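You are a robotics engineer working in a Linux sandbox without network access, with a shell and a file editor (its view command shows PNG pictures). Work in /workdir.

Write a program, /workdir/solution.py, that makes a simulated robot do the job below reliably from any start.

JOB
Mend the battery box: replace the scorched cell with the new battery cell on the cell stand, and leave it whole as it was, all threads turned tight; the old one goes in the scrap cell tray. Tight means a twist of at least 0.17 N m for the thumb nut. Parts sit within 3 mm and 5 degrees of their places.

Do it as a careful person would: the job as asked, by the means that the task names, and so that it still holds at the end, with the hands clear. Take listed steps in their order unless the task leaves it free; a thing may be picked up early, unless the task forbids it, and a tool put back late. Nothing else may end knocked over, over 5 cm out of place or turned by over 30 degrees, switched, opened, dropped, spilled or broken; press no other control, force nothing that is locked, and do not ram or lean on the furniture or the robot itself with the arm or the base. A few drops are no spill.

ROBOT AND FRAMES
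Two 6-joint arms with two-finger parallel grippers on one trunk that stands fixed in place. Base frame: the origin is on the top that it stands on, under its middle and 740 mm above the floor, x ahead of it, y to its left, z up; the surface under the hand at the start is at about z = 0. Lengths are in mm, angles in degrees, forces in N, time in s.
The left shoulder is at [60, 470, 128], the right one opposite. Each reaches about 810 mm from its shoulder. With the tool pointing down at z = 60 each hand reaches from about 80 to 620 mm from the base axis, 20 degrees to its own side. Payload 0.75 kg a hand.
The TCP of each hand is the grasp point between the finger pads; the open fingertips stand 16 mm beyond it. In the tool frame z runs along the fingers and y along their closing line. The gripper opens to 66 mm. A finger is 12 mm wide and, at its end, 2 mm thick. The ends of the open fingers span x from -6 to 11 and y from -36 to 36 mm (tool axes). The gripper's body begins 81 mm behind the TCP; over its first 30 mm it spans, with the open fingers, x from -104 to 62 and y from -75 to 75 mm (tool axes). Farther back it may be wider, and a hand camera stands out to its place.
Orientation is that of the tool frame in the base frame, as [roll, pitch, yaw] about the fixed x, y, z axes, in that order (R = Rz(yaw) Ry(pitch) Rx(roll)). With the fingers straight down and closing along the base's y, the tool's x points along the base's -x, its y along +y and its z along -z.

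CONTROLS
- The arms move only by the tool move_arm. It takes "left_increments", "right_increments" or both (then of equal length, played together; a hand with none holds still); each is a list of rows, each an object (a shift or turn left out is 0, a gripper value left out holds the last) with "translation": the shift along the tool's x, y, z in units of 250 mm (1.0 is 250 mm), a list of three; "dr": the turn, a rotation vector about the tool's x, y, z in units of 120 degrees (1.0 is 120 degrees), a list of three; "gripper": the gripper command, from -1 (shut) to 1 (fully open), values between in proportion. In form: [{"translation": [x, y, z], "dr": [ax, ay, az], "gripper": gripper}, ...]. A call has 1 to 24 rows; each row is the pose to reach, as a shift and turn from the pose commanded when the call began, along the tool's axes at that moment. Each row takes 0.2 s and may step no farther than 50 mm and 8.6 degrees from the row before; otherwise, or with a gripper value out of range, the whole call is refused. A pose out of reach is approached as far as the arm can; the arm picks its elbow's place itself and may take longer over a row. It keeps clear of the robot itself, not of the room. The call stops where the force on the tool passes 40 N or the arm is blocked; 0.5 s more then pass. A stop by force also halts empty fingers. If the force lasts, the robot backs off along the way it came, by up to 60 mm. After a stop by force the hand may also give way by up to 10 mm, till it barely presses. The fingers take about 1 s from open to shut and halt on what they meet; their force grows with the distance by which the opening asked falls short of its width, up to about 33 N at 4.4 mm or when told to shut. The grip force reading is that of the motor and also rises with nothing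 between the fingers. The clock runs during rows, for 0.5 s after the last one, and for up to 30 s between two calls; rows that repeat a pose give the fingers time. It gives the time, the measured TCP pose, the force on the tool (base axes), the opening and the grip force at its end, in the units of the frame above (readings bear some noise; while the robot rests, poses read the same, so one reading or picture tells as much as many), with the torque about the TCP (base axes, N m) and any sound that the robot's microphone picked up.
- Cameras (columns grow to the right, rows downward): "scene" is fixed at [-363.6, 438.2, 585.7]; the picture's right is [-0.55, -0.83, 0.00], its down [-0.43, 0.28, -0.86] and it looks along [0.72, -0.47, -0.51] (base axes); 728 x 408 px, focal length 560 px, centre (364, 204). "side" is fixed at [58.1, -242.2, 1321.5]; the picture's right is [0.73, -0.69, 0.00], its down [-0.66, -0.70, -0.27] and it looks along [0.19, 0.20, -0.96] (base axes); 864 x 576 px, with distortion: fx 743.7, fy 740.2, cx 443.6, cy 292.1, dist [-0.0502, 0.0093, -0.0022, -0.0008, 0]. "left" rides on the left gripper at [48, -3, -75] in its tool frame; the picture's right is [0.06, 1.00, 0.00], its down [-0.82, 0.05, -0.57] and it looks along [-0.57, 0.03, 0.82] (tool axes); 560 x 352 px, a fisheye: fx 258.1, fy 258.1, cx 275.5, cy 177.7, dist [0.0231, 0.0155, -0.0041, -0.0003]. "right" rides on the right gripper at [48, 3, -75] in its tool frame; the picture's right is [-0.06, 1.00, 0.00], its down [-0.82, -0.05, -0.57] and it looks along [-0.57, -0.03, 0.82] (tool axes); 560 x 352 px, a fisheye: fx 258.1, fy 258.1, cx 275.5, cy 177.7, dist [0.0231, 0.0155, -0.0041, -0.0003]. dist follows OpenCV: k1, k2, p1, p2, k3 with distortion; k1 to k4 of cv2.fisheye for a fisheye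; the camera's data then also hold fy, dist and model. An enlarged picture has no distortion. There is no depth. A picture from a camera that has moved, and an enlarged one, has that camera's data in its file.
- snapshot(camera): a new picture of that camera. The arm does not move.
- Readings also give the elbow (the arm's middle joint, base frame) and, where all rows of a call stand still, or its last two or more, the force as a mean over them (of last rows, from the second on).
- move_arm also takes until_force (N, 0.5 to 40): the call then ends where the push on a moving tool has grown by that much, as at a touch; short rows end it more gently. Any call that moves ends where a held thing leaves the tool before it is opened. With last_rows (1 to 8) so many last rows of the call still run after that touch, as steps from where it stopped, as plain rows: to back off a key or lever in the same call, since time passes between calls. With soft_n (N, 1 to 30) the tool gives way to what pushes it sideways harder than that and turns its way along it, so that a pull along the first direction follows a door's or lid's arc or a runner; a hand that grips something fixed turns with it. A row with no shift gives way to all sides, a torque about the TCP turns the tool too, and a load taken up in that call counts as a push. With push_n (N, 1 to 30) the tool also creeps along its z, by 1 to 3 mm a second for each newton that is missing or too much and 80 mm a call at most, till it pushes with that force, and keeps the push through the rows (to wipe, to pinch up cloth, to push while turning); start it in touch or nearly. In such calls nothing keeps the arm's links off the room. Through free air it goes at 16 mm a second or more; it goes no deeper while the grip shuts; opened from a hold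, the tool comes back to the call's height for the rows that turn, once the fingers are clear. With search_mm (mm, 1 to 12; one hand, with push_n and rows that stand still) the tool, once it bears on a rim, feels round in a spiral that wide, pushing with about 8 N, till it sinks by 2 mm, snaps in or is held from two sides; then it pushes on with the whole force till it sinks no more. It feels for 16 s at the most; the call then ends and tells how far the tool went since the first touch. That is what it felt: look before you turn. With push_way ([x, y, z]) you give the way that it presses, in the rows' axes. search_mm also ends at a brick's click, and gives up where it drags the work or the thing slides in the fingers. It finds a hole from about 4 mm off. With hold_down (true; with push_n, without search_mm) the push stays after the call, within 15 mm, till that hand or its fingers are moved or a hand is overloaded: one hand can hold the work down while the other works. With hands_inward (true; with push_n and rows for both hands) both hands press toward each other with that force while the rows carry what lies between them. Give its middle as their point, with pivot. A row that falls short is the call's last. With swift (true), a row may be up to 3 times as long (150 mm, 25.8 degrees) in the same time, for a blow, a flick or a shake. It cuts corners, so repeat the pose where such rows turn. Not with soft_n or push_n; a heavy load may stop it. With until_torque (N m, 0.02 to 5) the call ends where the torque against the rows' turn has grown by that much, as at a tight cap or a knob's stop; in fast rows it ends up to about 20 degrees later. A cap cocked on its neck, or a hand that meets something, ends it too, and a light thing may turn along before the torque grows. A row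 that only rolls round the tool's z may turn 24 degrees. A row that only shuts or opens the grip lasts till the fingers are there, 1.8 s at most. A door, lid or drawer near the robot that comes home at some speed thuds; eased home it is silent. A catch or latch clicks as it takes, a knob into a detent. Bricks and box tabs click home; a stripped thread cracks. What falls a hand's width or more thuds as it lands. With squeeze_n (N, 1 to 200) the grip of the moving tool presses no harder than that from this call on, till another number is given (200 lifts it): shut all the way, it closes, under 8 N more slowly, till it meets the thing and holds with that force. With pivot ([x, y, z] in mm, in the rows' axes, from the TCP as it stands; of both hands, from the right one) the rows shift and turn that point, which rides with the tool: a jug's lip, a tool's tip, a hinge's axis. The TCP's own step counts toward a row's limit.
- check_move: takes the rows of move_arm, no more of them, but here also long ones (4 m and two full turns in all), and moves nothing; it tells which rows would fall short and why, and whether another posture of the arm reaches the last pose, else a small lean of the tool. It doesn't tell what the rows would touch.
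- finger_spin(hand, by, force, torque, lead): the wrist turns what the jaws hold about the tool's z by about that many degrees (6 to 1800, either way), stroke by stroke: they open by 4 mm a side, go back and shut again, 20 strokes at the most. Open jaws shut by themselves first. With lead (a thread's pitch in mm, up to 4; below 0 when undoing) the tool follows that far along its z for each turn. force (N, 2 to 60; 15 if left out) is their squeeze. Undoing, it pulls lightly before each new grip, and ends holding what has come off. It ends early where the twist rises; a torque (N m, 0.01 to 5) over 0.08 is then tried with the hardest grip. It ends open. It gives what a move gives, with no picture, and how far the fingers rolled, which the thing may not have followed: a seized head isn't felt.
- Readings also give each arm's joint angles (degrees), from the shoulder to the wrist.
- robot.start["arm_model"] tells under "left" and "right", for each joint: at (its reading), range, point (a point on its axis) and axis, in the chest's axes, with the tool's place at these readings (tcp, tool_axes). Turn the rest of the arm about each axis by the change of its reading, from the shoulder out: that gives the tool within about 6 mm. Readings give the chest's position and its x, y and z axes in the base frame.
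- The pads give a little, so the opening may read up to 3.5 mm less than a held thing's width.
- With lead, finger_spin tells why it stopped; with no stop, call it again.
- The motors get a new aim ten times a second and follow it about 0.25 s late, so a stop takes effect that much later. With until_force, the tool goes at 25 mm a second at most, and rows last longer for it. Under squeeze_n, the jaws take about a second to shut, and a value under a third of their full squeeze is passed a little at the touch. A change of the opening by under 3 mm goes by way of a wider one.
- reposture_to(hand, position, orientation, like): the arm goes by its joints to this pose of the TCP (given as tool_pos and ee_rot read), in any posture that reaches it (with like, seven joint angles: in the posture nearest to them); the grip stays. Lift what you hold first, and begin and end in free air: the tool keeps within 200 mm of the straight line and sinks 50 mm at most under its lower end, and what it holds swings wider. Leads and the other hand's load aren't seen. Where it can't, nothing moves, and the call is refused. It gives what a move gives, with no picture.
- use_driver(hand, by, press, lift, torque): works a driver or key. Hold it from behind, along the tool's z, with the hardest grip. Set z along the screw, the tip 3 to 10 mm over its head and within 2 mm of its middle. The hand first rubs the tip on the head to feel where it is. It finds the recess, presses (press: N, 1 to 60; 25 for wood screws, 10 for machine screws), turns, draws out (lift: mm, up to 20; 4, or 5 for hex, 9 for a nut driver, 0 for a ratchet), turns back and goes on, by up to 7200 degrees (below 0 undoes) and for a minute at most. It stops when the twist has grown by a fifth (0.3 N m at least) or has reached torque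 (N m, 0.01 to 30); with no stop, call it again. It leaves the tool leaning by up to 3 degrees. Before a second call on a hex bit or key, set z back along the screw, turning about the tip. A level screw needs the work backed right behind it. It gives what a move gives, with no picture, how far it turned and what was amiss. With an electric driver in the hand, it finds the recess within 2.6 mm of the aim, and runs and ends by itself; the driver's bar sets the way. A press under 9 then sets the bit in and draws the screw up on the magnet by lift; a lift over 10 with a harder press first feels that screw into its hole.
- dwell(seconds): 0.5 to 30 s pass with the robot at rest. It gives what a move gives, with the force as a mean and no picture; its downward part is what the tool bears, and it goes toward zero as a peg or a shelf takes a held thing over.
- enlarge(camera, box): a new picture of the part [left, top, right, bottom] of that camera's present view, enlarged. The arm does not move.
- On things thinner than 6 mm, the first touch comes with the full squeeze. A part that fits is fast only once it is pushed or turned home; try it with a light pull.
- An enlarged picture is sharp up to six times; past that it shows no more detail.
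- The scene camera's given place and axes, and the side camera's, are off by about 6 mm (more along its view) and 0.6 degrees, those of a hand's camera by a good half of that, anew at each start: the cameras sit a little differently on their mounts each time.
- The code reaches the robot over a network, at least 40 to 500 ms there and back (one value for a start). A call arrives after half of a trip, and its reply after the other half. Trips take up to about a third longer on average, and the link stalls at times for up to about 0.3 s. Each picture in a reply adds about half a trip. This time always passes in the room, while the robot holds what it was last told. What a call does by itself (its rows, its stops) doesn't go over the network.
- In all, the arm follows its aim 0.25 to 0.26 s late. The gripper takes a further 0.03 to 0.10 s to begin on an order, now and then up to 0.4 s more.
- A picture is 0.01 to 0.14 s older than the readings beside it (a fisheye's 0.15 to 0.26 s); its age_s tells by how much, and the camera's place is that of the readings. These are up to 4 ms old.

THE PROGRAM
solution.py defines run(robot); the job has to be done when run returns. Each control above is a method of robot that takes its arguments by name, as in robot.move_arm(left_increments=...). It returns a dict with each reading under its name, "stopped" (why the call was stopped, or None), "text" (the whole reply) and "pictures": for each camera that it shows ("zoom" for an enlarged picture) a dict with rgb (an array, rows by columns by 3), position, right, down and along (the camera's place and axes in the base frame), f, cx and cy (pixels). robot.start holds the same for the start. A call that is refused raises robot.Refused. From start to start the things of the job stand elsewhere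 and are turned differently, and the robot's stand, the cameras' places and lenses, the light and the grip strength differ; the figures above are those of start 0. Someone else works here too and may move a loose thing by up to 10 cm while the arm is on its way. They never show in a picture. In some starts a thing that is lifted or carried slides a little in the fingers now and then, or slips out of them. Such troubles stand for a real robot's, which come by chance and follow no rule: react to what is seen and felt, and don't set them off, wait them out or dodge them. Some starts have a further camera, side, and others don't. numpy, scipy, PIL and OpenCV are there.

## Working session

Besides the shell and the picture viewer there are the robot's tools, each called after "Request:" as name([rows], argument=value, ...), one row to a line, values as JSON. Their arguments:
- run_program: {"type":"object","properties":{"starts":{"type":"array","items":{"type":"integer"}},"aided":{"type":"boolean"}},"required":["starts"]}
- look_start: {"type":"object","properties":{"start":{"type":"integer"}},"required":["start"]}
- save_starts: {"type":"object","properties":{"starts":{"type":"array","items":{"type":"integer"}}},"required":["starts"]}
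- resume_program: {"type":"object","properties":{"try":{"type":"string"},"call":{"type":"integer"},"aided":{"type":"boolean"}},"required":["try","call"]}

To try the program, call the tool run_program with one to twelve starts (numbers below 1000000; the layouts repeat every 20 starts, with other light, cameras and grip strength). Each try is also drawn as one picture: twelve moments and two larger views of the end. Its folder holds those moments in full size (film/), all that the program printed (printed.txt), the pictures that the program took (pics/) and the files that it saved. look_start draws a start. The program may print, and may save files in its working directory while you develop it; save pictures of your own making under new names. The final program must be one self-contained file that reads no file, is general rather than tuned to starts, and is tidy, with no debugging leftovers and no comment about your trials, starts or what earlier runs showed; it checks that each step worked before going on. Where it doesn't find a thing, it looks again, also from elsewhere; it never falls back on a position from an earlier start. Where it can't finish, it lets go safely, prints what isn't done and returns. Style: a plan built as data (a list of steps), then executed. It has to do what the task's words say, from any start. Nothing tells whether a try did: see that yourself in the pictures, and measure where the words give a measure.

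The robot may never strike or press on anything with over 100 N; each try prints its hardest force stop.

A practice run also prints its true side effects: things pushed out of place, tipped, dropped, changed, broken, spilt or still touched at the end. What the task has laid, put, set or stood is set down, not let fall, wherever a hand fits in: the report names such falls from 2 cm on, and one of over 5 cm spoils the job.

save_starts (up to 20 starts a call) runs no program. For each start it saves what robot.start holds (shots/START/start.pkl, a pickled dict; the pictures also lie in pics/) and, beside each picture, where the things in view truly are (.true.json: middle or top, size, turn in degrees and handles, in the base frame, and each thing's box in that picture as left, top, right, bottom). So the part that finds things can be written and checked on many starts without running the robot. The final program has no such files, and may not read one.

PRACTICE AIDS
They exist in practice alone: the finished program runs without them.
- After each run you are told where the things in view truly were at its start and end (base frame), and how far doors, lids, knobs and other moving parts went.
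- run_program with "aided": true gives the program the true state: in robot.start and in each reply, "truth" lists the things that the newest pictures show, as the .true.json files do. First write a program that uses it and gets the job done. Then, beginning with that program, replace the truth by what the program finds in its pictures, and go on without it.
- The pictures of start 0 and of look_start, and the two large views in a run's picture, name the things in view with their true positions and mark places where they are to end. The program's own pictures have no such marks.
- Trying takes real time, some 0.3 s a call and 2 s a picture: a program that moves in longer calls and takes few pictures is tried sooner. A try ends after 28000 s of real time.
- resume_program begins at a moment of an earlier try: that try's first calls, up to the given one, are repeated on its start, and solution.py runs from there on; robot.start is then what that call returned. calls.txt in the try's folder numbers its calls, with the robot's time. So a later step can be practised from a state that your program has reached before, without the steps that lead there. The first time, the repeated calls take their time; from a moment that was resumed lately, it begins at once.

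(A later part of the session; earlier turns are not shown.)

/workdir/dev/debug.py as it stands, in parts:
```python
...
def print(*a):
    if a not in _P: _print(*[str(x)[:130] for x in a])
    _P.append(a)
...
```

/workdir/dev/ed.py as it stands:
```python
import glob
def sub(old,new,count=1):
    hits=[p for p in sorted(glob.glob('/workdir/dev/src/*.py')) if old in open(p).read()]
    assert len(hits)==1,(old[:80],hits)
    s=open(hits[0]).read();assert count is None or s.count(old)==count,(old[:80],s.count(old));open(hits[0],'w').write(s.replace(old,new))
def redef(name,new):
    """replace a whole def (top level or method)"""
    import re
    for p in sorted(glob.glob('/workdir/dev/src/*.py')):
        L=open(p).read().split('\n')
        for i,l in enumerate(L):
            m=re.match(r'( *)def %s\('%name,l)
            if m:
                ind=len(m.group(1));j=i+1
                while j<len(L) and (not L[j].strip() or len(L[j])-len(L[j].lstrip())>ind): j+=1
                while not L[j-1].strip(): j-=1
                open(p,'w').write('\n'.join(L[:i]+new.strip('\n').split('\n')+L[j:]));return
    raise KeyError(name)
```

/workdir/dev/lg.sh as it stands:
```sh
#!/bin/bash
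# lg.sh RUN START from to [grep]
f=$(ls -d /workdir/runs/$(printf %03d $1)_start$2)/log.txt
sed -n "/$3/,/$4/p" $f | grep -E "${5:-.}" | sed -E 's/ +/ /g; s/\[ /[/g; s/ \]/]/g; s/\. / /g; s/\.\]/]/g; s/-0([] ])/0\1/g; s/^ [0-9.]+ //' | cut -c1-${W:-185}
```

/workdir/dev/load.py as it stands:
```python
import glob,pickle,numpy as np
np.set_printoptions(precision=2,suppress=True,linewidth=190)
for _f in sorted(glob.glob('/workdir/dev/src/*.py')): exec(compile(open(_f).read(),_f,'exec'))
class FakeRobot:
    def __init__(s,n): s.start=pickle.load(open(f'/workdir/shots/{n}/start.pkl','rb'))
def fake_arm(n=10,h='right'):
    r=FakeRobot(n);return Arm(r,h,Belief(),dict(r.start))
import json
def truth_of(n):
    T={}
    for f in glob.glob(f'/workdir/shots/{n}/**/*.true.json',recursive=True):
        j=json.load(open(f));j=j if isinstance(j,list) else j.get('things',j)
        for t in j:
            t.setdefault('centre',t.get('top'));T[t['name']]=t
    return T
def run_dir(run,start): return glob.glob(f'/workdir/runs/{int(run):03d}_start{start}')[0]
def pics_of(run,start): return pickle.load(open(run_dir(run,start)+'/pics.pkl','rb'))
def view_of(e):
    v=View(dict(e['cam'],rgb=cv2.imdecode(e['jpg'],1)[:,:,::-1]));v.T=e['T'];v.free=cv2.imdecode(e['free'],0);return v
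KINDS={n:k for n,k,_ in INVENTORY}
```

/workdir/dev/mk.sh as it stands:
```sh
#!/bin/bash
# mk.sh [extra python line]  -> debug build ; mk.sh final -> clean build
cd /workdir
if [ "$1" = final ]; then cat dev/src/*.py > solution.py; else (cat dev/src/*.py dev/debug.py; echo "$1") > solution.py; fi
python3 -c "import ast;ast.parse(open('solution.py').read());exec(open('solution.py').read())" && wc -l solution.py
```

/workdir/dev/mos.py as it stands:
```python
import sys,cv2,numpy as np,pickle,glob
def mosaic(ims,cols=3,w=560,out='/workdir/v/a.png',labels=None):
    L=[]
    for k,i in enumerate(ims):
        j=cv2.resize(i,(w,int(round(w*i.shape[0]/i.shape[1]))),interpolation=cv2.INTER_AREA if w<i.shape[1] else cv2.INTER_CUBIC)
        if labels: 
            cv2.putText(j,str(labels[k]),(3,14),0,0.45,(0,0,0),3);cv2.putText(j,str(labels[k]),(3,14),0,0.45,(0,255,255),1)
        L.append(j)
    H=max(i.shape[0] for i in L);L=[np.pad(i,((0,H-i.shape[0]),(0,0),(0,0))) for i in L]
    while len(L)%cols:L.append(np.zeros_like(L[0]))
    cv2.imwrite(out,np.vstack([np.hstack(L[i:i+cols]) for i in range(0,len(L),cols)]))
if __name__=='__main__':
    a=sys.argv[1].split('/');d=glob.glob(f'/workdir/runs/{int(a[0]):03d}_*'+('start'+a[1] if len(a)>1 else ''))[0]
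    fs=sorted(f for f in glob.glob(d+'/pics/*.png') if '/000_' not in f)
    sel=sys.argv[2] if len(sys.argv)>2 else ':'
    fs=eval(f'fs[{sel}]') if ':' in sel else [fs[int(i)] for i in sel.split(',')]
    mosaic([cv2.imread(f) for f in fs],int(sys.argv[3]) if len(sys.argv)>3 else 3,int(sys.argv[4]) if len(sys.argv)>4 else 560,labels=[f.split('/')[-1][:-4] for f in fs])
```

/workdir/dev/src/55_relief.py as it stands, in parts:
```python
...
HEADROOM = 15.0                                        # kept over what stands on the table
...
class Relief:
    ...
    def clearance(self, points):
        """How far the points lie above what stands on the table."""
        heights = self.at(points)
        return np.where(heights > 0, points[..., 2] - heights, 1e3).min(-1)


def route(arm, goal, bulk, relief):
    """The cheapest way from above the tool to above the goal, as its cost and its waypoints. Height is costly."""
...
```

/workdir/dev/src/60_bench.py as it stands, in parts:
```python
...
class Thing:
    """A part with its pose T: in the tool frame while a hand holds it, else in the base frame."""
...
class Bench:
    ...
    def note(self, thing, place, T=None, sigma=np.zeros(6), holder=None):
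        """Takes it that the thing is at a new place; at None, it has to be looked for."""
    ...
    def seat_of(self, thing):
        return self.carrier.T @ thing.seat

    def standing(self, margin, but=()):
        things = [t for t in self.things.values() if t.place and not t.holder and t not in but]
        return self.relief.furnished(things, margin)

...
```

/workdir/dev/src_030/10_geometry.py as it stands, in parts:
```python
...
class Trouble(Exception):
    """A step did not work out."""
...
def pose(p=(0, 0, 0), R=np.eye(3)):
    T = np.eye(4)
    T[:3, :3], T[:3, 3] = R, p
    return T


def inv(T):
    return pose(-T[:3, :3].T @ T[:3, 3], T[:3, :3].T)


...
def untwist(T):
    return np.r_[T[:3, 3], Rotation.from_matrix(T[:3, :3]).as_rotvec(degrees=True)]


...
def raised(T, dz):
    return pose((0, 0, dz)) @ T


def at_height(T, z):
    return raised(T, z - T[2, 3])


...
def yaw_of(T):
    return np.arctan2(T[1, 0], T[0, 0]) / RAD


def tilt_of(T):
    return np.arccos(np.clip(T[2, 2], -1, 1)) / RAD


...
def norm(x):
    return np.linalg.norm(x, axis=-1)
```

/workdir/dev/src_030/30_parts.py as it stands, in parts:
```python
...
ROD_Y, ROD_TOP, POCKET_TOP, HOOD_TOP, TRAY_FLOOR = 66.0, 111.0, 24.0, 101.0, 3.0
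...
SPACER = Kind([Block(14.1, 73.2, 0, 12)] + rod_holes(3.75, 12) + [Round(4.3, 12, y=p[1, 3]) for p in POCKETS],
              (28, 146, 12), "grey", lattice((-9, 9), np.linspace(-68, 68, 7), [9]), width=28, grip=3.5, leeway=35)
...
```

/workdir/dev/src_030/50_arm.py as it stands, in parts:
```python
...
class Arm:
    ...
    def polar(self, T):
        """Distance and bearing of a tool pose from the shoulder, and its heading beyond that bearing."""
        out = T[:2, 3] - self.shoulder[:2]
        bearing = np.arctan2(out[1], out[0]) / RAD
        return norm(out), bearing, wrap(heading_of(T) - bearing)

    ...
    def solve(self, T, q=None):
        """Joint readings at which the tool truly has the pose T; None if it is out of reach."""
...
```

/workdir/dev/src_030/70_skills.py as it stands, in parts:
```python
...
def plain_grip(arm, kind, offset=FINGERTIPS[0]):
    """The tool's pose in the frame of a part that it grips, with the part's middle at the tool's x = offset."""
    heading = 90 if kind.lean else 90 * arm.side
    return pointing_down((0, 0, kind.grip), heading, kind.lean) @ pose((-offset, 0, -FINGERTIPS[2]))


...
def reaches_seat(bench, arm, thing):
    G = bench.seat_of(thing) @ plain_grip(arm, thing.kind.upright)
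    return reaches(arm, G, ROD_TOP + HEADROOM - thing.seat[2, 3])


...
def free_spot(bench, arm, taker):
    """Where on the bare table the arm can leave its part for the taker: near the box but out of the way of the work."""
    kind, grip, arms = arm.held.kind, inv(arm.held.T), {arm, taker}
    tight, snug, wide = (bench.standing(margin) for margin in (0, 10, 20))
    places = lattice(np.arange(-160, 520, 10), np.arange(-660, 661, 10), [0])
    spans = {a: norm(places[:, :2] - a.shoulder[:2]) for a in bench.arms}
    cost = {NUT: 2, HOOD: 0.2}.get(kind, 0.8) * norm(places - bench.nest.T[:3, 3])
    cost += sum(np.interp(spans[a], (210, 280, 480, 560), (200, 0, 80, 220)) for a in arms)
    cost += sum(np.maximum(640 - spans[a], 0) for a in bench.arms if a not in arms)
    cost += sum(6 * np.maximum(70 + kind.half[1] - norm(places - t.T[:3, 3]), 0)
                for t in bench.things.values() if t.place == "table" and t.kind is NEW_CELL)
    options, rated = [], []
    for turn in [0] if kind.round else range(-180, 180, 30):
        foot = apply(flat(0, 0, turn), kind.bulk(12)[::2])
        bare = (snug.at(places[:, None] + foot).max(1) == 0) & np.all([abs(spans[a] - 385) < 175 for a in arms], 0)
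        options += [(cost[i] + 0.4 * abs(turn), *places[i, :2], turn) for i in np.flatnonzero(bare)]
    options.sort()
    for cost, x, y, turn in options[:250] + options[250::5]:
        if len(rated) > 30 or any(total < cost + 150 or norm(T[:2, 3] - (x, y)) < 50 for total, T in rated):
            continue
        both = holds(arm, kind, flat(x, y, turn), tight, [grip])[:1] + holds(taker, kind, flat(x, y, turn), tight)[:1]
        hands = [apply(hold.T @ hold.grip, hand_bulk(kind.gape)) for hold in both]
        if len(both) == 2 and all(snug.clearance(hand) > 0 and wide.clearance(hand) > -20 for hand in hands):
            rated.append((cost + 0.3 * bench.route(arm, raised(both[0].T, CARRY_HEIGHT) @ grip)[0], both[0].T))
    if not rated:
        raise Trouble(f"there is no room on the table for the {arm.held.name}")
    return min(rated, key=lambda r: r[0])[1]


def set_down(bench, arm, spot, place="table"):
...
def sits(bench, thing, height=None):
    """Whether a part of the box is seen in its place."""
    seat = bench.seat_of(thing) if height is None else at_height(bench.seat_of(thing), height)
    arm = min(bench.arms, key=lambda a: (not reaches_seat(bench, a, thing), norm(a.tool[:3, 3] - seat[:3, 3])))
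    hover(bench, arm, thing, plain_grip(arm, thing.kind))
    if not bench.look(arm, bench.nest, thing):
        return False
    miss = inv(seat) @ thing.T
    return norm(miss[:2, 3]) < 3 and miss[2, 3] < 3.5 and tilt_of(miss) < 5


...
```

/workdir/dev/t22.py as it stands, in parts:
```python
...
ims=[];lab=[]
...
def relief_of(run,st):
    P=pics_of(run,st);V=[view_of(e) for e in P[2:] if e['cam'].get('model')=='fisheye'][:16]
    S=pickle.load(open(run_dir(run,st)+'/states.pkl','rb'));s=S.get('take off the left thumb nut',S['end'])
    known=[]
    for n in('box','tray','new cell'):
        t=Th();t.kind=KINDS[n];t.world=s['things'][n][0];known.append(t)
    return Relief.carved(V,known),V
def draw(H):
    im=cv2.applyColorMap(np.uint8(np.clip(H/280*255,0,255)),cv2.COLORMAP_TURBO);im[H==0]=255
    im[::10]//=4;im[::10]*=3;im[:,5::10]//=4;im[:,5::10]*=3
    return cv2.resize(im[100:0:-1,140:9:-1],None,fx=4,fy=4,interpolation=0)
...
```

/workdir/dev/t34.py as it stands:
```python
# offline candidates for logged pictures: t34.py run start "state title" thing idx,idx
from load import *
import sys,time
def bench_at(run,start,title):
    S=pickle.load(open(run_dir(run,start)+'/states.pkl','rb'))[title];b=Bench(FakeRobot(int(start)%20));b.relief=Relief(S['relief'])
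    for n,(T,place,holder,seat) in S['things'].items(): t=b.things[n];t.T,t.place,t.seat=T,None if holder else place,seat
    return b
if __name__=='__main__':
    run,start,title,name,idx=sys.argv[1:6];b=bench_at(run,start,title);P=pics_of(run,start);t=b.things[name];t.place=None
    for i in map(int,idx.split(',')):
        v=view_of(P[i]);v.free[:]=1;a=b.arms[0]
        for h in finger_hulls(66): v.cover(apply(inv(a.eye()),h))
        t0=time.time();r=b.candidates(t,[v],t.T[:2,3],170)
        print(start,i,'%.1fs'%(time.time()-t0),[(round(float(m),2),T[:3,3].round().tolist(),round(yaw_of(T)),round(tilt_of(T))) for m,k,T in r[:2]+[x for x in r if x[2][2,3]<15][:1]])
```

View /workdir/v/a.png

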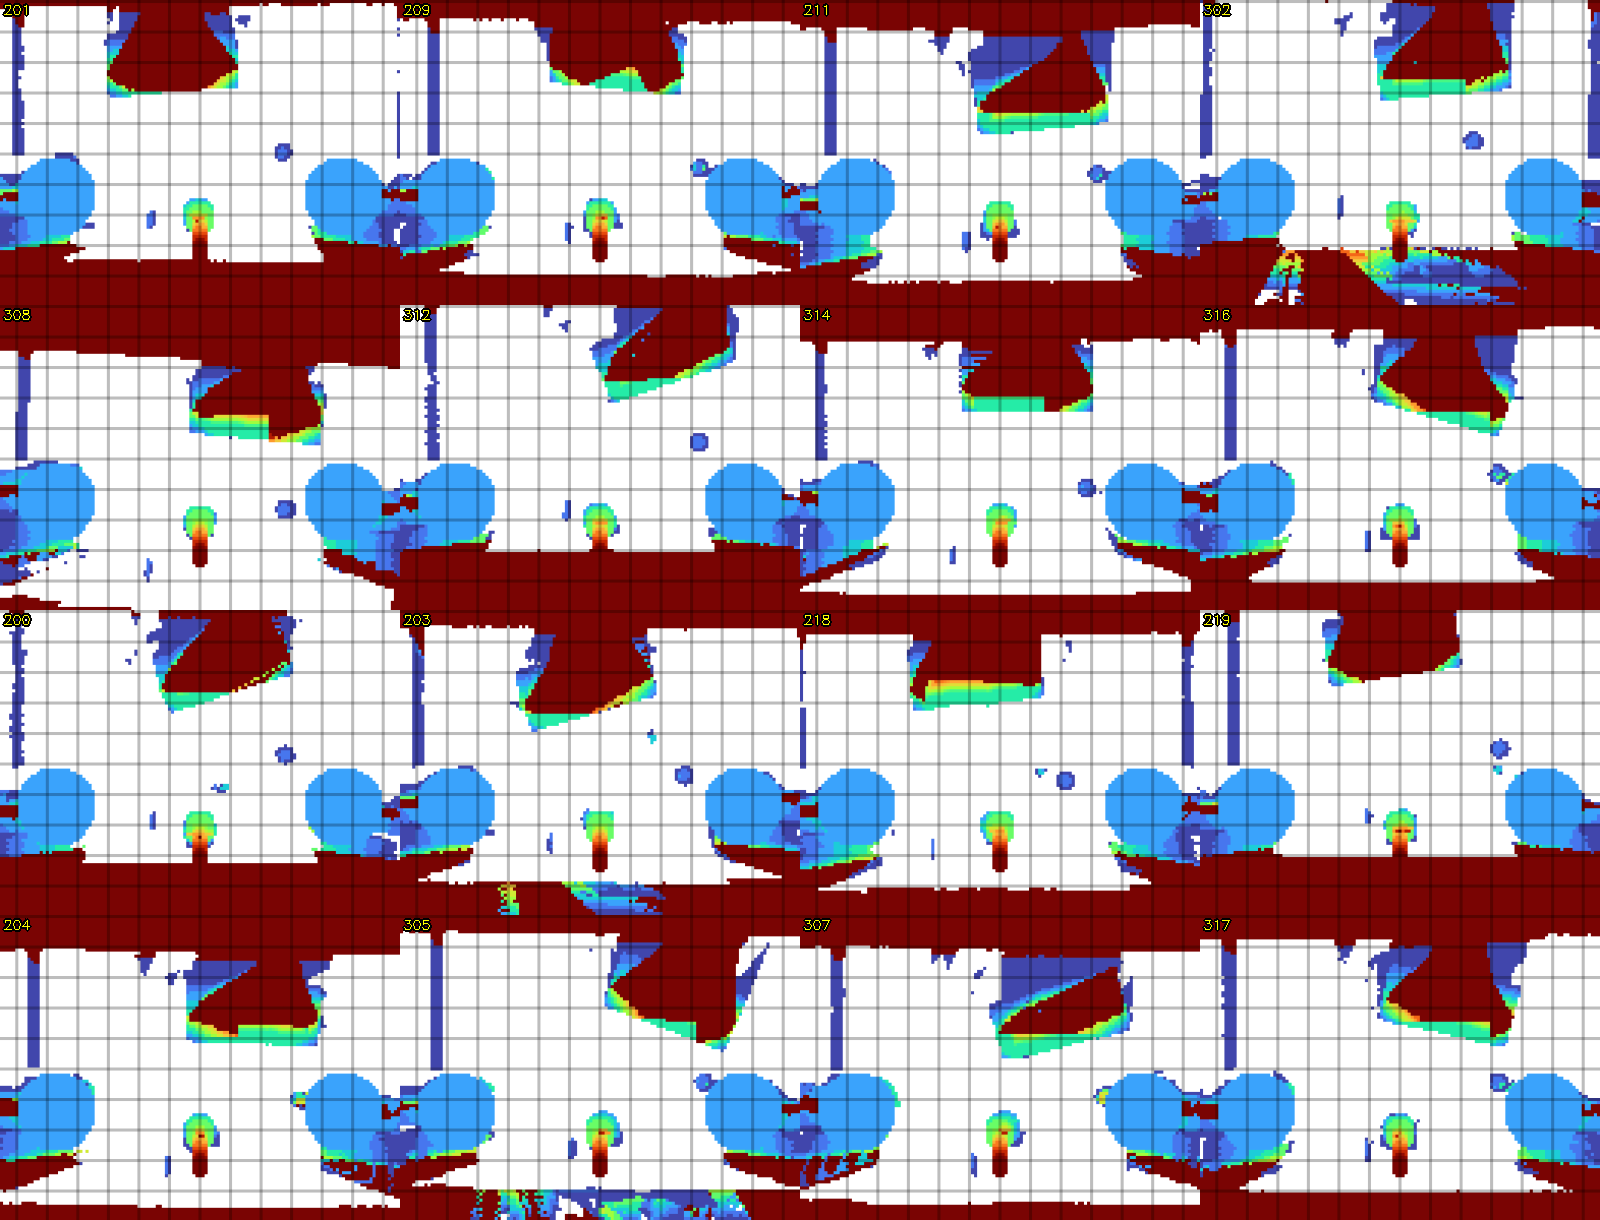

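```bash
cd /workdir/dev; cat > t39.py <<'E'
# spare parking room with real reliefs
from t22 import *
from t34 import bench_at
import sys,time,warnings;warnings.simplefilter('ignore')
def grab(b,t,T):
    b.note(t,'box',T);a=min([a for a in b.arms if reaches_seat(b,a,t)],key=lambda a:a.polar(t.T)[0])
    g=plain_grip(a,t.kind);a.q=a.solve(at_height(T,ROD_TOP+HEADROOM)@g);a.readings[a.name+'_grip_width']=t.kind.width;b.note(t,'hand',inv(g),holder=a);return a
for a in sys.argv[1].split(','):
    run,st=a.split('/');b=bench_at(run,st,'take off the left thumb nut');b.relief=relief_of(int(run),int(st))[0];out=[];t0=time.time()
    names=['left nut','right nut','hood','board','bar','spacer']
    for i in range(int(sys.argv[2])): n='x%d'%i;b.things[n]=Thing(n,SPACER,b.belief,pose((0,0,68)));names.append(n)
    for n in names:
        t=b.things[n];arm=grab(b,t,b.seat_of(t))
        try: S=free_spot(b,arm,arm);h=max((w@t.T)[2,3] for w in b.route(arm,raised(S,30)@inv(t.T))[1]);b.note(t,'table',S);out.append('%s(%d,%d,%d)%s'%(arm.name[0],*S[:2,3],yaw_of(S),'^%d'%h if h>140 else ''))
        except Trouble: out.append('NONE');b.note(t,None);break
        if n=='spacer':
            H=b.standing(0).heights;c=b.things['cell 1'];arm=grab(b,c,b.seat_of(c))
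            try: out.append('[%d,%d]'%tuple(free_spot(b,arm,b.arms[1])[:2,3]))
            except Trouble: out.append('[NONE]')
            b.note(c,None)
    print(st,*out,'%.0fs'%(time.time()-t0),flush=True);ims.append(draw(H)[60:,140:]);lab.append(st)
mosaic(ims,4,384,labels=lab)
E
python3 t39.py 30/204,30/305,30/307,30/317,30/308,30/211,30/316,30/314,26/204,26/211,30/302,26/218 4
```

```text
204 r(50,-170,59) r(-10,-170,40) r(-80,-220,0) r(340,-500,29) r(310,-600,29) r(440,-570,0) [80,-60] r(120,80,-90) r(200,-660,-90) NONE 51s
305 r(110,-190,0) r(70,-150,-19) r(0,-190,0) r(140,-250,-90) r(-100,-240,-29) r(330,0,0) [140,0] r(130,80,-90) r(310,-610,0)^270 r(370,-600,0)^250 r(250,-610,0)^270 38s
307 r(0,-190,20) r(210,-260,-19) r(-70,-220,0) r(340,-530,0) r(390,-550,0) r(270,-450,0) [90,-60] r(220,60,-90) r(280,-630,0) r(450,-600,0) r(220,-630,0) 42s
317 r(120,-190,-100) r(220,-250,-160) r(-60,-210,0) r(80,-260,-90) r(130,60,0) r(340,-470,29) [120,-50] r(420,-560,-29)^194 r(290,-510,29)^194 r(260,-650,-90)^245 r(500,-550,-29)^250 52s
308 l(90,120,140) r(170,-180,80) r(-40,-200,0) r(140,-230,59) r(-140,-170,-29) r(-160,-300,59) [200,-10] r(330,-550,0)^213 r(230,60,0) r(390,-550,0)^213 r(270,-570,0)^245 23s
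211 r(100,-200,80) r(220,-250,-140) r(-70,-220,0) r(340,-460,29) r(250,-370,0) r(320,-570,29) [110,-10] r(40,-210,29) r(440,-540,0) r(500,-570,0) r(120,80,-90) 48s
316 r(100,-100,119) r(120,-200,-100) r(-90,-230,0) r(340,-450,29) r(130,50,0) r(330,-560,29) [80,70] r(440,-550,0) r(20,-240,29) r(240,-650,-90)^194 r(500,-570,0)^194 45s
314 l(190,120,119) r(100,-180,0) r(240,-250,0) r(40,-190,0) r(-10,-190,0) r(-70,-190,0) [70,-80] r(-130,-180,0) r(310,-360,0) r(370,-440,0) r(430,-450,0) 35sTraceback (most recent call last):
  File "/workdir/dev/t39.py", line 9, in <module>
    run,st=a.split('/');b=bench_at(run,st,'take off the left thumb nut');b.relief=relief_of(int(run),int(st))[0];out=[];t0=time.time()
                          ~~~~~~~~^^^^^^^^^^^^^^^^^^^^^^^^^^^^^^^^^^^^^^
  File "/workdir/dev/t34.py", line 5, in bench_at
    S=pickle.load(open(run_dir(run,start)+'/states.pkl','rb'))[title];b=Bench(FakeRobot(int(start)%20));b.relief=Relief(S['relief'])
      ~~~~~~~~~~~~~~~~~~~~~~~~~~~~~~~~~~~~~~~~~~~~~~~~~~~~~~~~^^^^^^^
KeyError: 'take off the left thumb nut'
```

View /workdir/v/a.png

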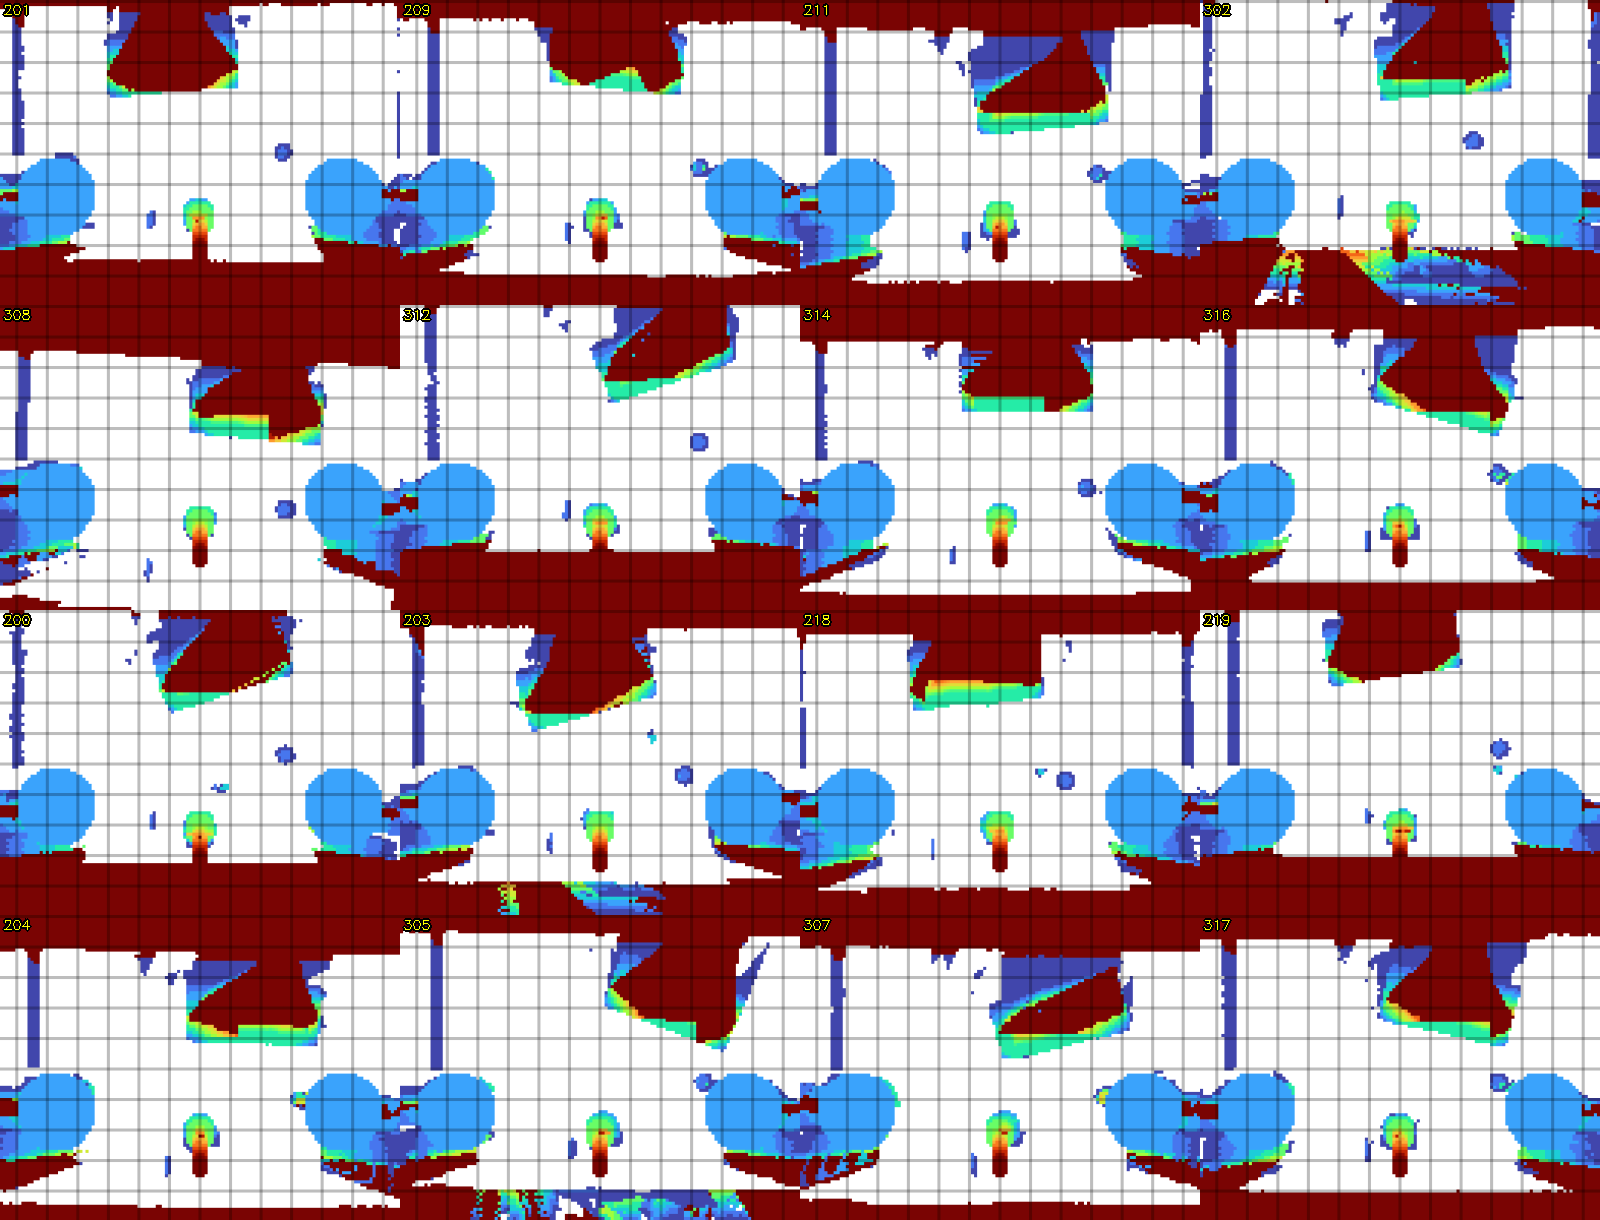

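```bash
cd /workdir/dev; cat > /tmp/e.py <<'E'
from ed import *
sub('''    options, rated = [], []
''','''    options, rated, cramped = [], [], []
''')
sub('''both[0].T))
    if not rated:
        raise Trouble(f"there is no room on the table for the {arm.held.name}")
    return min(rated, key=lambda r: r[0])[1]''','''both[0].T))
        elif len(both) == 2 and all(tight.clearance(hand) > 0 for hand in hands):
            cramped.append((-min(map(snug.clearance, hands)), both[0].T))
    if not rated + cramped:
        raise Trouble(f"there is no room on the table for the {arm.held.name}")
    return min(rated or cramped, key=lambda r: r[0])[1]''')
E
PYTHONPATH=. python3 /tmp/e.py; W=210 ./lg.sh 30 317 "put back the board" "put back the hood" | grep -v ' mv ' | head -70
```

```text
1093.1 c636 == put back the board cpu 79
1093.1 c636 > pick_up board
1093.1 c636 hold [0 0 0 0 0 0] overlap 0
1093.1 c636 > straddle right board
1103.3 c641 p111 r board table ok 0.78/0.78 n571 [0.4 0 -0.8 0 -0.2 0] at [79.5 -259.2 0] tilt 0.1 TRUE [74 -264 5] tilt 0 yaw 180.0 d [2.2 -1.3 0]
1116.3 c651 p112 r board table ok 0.71/0.74 n542 [0.1 0.4 -0.6 0 0.1 0.2] at [79.5 -259.6 0] tilt 0.0 TRUE [74 -264 5] tilt 0 yaw 180.0 d [2.2 -1.7 0]
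1116.3 c651 > take_hold right board
1121.5 c655 p113 r board hand ok 0.72/0.72 n490 [-0.1 0.5 -0.1 -0.4 0.8 0.3] at [80 -257.4 22.3] tilt 1.7 in [2.8 0.1 20.8] TRUE [74 -262 27] tilt 1 yaw -180.0 d [2.7 -1.6 0.3]
1121.5 c655 > insert right board
1121.5 c655 > sight_rods right board
1132.5 c660 p114 r board hand ok 0.75/0.76 n492 [0.3 0 -0.4 0.2 -0.9 -0.3] at [172.5 -120.5 125.4] tilt 1.0 in [3 -0.2 21.1] TRUE [168 -126 131] tilt 1 yaw -90.0 d [1.2 -0.4 -0.6]
1134.8 c662 p115 r nest fixed ok 0.98 n58 [-0.2 -0.4 0 0 0 0] at [214.1 -84.1 0.1] tilt 0.2 
1134.8 c662 p115 r carrier box ok 0.88 n58 [0.3 0.2 0 0 -0.1 -0.1] at [214.2 -84.2 0.1] tilt 0.2 TRUE [210 -90 60] tilt 0 yaw -90.0 d [0.7 -0.2 -0.4]
1141.0 c667 p116 r nest fixed ok 1.00 n109 [0 0.2 0.6 0.1 0 0] at [214.1 -84.1 0.1] tilt 0.2 
1141.0 c667 p116 r board hand ok 0.74/0.72 n482 [-0.2 0.2 -0.7 0.4 0 -0.2] at [214.2 -82.3 126.5] tilt 0.5 in [2.9 0 21.5] TRUE [210 -89 132] tilt 0 yaw -90.0 d [0.9 0.7 -0.5]
1146.1 c670 > press right
1154.4 c678 p117 r nest fixed ok 1.00 n159 [-0.2 -0.1 0.4 0 0 0] at [214.1 -84.1 0.1] tilt 0.2 
1154.4 c678 p117 r board hand ok 0.72/0.72 n471 [0 0.6 -1.4 0.7 0.1 0.2] at [213.9 -82.9 86.5] tilt 0.9 in [2.7 0 22.3] TRUE [210 -90 93] tilt 0 yaw -90.0 d [0.6 1 -1.5]
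1154.4 c678 > let_go right
1160.4 c681 > sits board
1164.2 c685 p118 r nest fixed ok 0.98 n397 [-0.5 0.4 0.5 0 0 0.1] at [214.1 -84.1 0.1] tilt 0.2 
1164.2 c685 p118 r board box ok 0.64/0.72 n665 [-0.5 0.5 0.8 -1.5 -5.5 -0.1] at [213.3 -83.6 88.9] tilt 5.9 TRUE [210 -89 93] tilt 0 yaw -90.0 d [-0.5 -0.5 0.9]
1164.2 c685 > sits board
1167.8 c688 p119 r nest fixed ok 0.98 n287 [0.3 -0.2 0 -0.1 -0.1 0] at [214.1 -84.1 0.1] tilt 0.2 
1167.8 c688 p119 r board box ok 0.70/0.70 n551 [0.7 0.1 -0.2 0.2 0 0.2] at [214 -83.6 88.8] tilt 5.8 TRUE [210 -89 93] tilt 0 yaw -90.0 d [0.2 -0.5 0.8]
1167.8 c688 > draw_out right board
1167.8 c688 > straddle right board
1171.5 c691 p120 r nest fixed ok 0.98 n289 [-0.2 0 0.1 0 0 0] at [214.1 -84.1 0.1] tilt 0.2 
1171.5 c691 p120 r board box ok 0.66/0.59 n558 [-0.1 0.1 -0.2 0.1 0.1 0.2] at [213.9 -83.6 88.7] tilt 5.7 TRUE [210 -89 93] tilt 0 yaw -90.0 d [0.2 -0.5 0.7]
1185.0 c702 p121 r nest fixed ok 0.99 n252 [-0.1 -0.2 0 0 0 0] at [214.1 -84.1 0.1] tilt 0.2 
1185.0 c702 p121 r board box ok 0.69/0.73 n534 [-0.1 0.4 -0.3 0.1 0 -0.1] at [213.9 -83.4 88.6] tilt 5.7 TRUE [210 -89 93] tilt 0 yaw -90.0 d [0.1 -0.3 0.6]
1185.0 c702 > take_hold right board
1196.3 c711 p122 r board hand ok 0.73/0.80 n490 [-0.4 0.4 -1.3 1.4 3.7 -0.3] at [213.3 -84.9 124.7] tilt 2.0 in [3 0.4 22.1] TRUE [209 -91 131] tilt 1 yaw -90.0 d [0.8 0.1 -1.3]
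1196.3 c711 > insert right board
1196.3 c711 > sight_rods right board
1200.8 c714 p123 r board hand ok 0.79/0.79 n587 [0 0 0 0 0.2 0] at [171.8 -119.1 130] tilt 0.2 in [3 0.4 22.1] TRUE [167 -125 136] tilt 1 yaw -90.0 d [1.5 -0.1 -1]
1203.0 c716 p124 r nest fixed ok 0.98 n50 [-0.2 -0.1 -0.2 0 0 0] at [214.1 -84.1 0.1] tilt 0.2 
1203.0 c716 p124 r carrier box ok 0.83 n57 [-0.1 0.1 0 0 -0.1 0.1] at [214.1 -84.1 0.1] tilt 0.3 TRUE [210 -90 60] tilt 0 yaw -90.0 d [0.5 -0.1 -0.4]
1209.5 c721 p125 r nest fixed ok 1.00 n140 [0 0.3 0.6 0.1 0 0] at [214.1 -84.1 0.1] tilt 0.2 
1209.5 c721 p125 r board hand ok 0.82 n584 [0 -0.1 0.3 -0.2 0.2 0] at [214.2 -83.1 125.4] tilt 0.2 in [3.1 0.4 21.9] TRUE [210 -89 131] tilt 1 yaw -90.0 d [0.9 -0.1 -0.6]
1213.6 c724 > press right
1221.8 c732 p126 r nest fixed ok 1.00 n158 [-0.1 -0.2 0.1 0 0 -0.1] at [214.1 -84.1 0.1] tilt 0.2 
1221.8 c732 p126 r board hand ok 0.71/0.75 n467 [-0.1 0 -0.1 0.1 0.1 -0.1] at [213.9 -82.9 87] tilt 0.5 in [3.1 0.5 22.1] TRUE [210 -89 93] tilt 0 yaw -90.0 d [0.6 0.1 -1]
1221.8 c732 > let_go right
1227.2 c735 > sits board
1231.0 c739 p127 r nest fixed ok 0.97 n393 [0 0.3 0.4 0 0 0] at [214.1 -84.1 0.1] tilt 0.2 
1231.0 c739 p127 r board box ok 0.77/0.78 n543 [0.5 0.6 0.4 -0.6 0 0] at [214.1 -83.4 88.1] tilt 0.6 TRUE [210 -89 93] tilt 0 yaw -90.0 d [0.8 -0.4 0.1]
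1231.0 c739 == put back the hood cpu 90
```

```bash
cd /workdir/dev; cat > /tmp/e.py <<'E'
from ed import *
sub('''    miss = inv(seat) @ thing.T
    return norm(miss[:2, 3]) < 3 and miss[2, 3] < 3.5 and tilt_of(miss) < 5''','''    miss = untwist(inv(seat) @ thing.T)
    return norm(miss[:2]) < 3 and miss[2] < 3.5 and tilt_of(inv(seat) @ thing.T) < 8''')
sub('''    miss = untwist(inv(seat) @ thing.T)
    return norm(miss[:2]) < 3 and miss[2] < 3.5 and tilt_of(inv(seat) @ thing.T) < 8''','''    miss = inv(seat) @ thing.T
    return norm(miss[:2, 3]) < 3 and miss[2, 3] < 3.5 and tilt_of(miss) < (5 if thing.kind.round else 8)''')
E
PYTHONPATH=. python3 /tmp/e.py; ./mk.sh ""
```

```text
1880 solution.py
```

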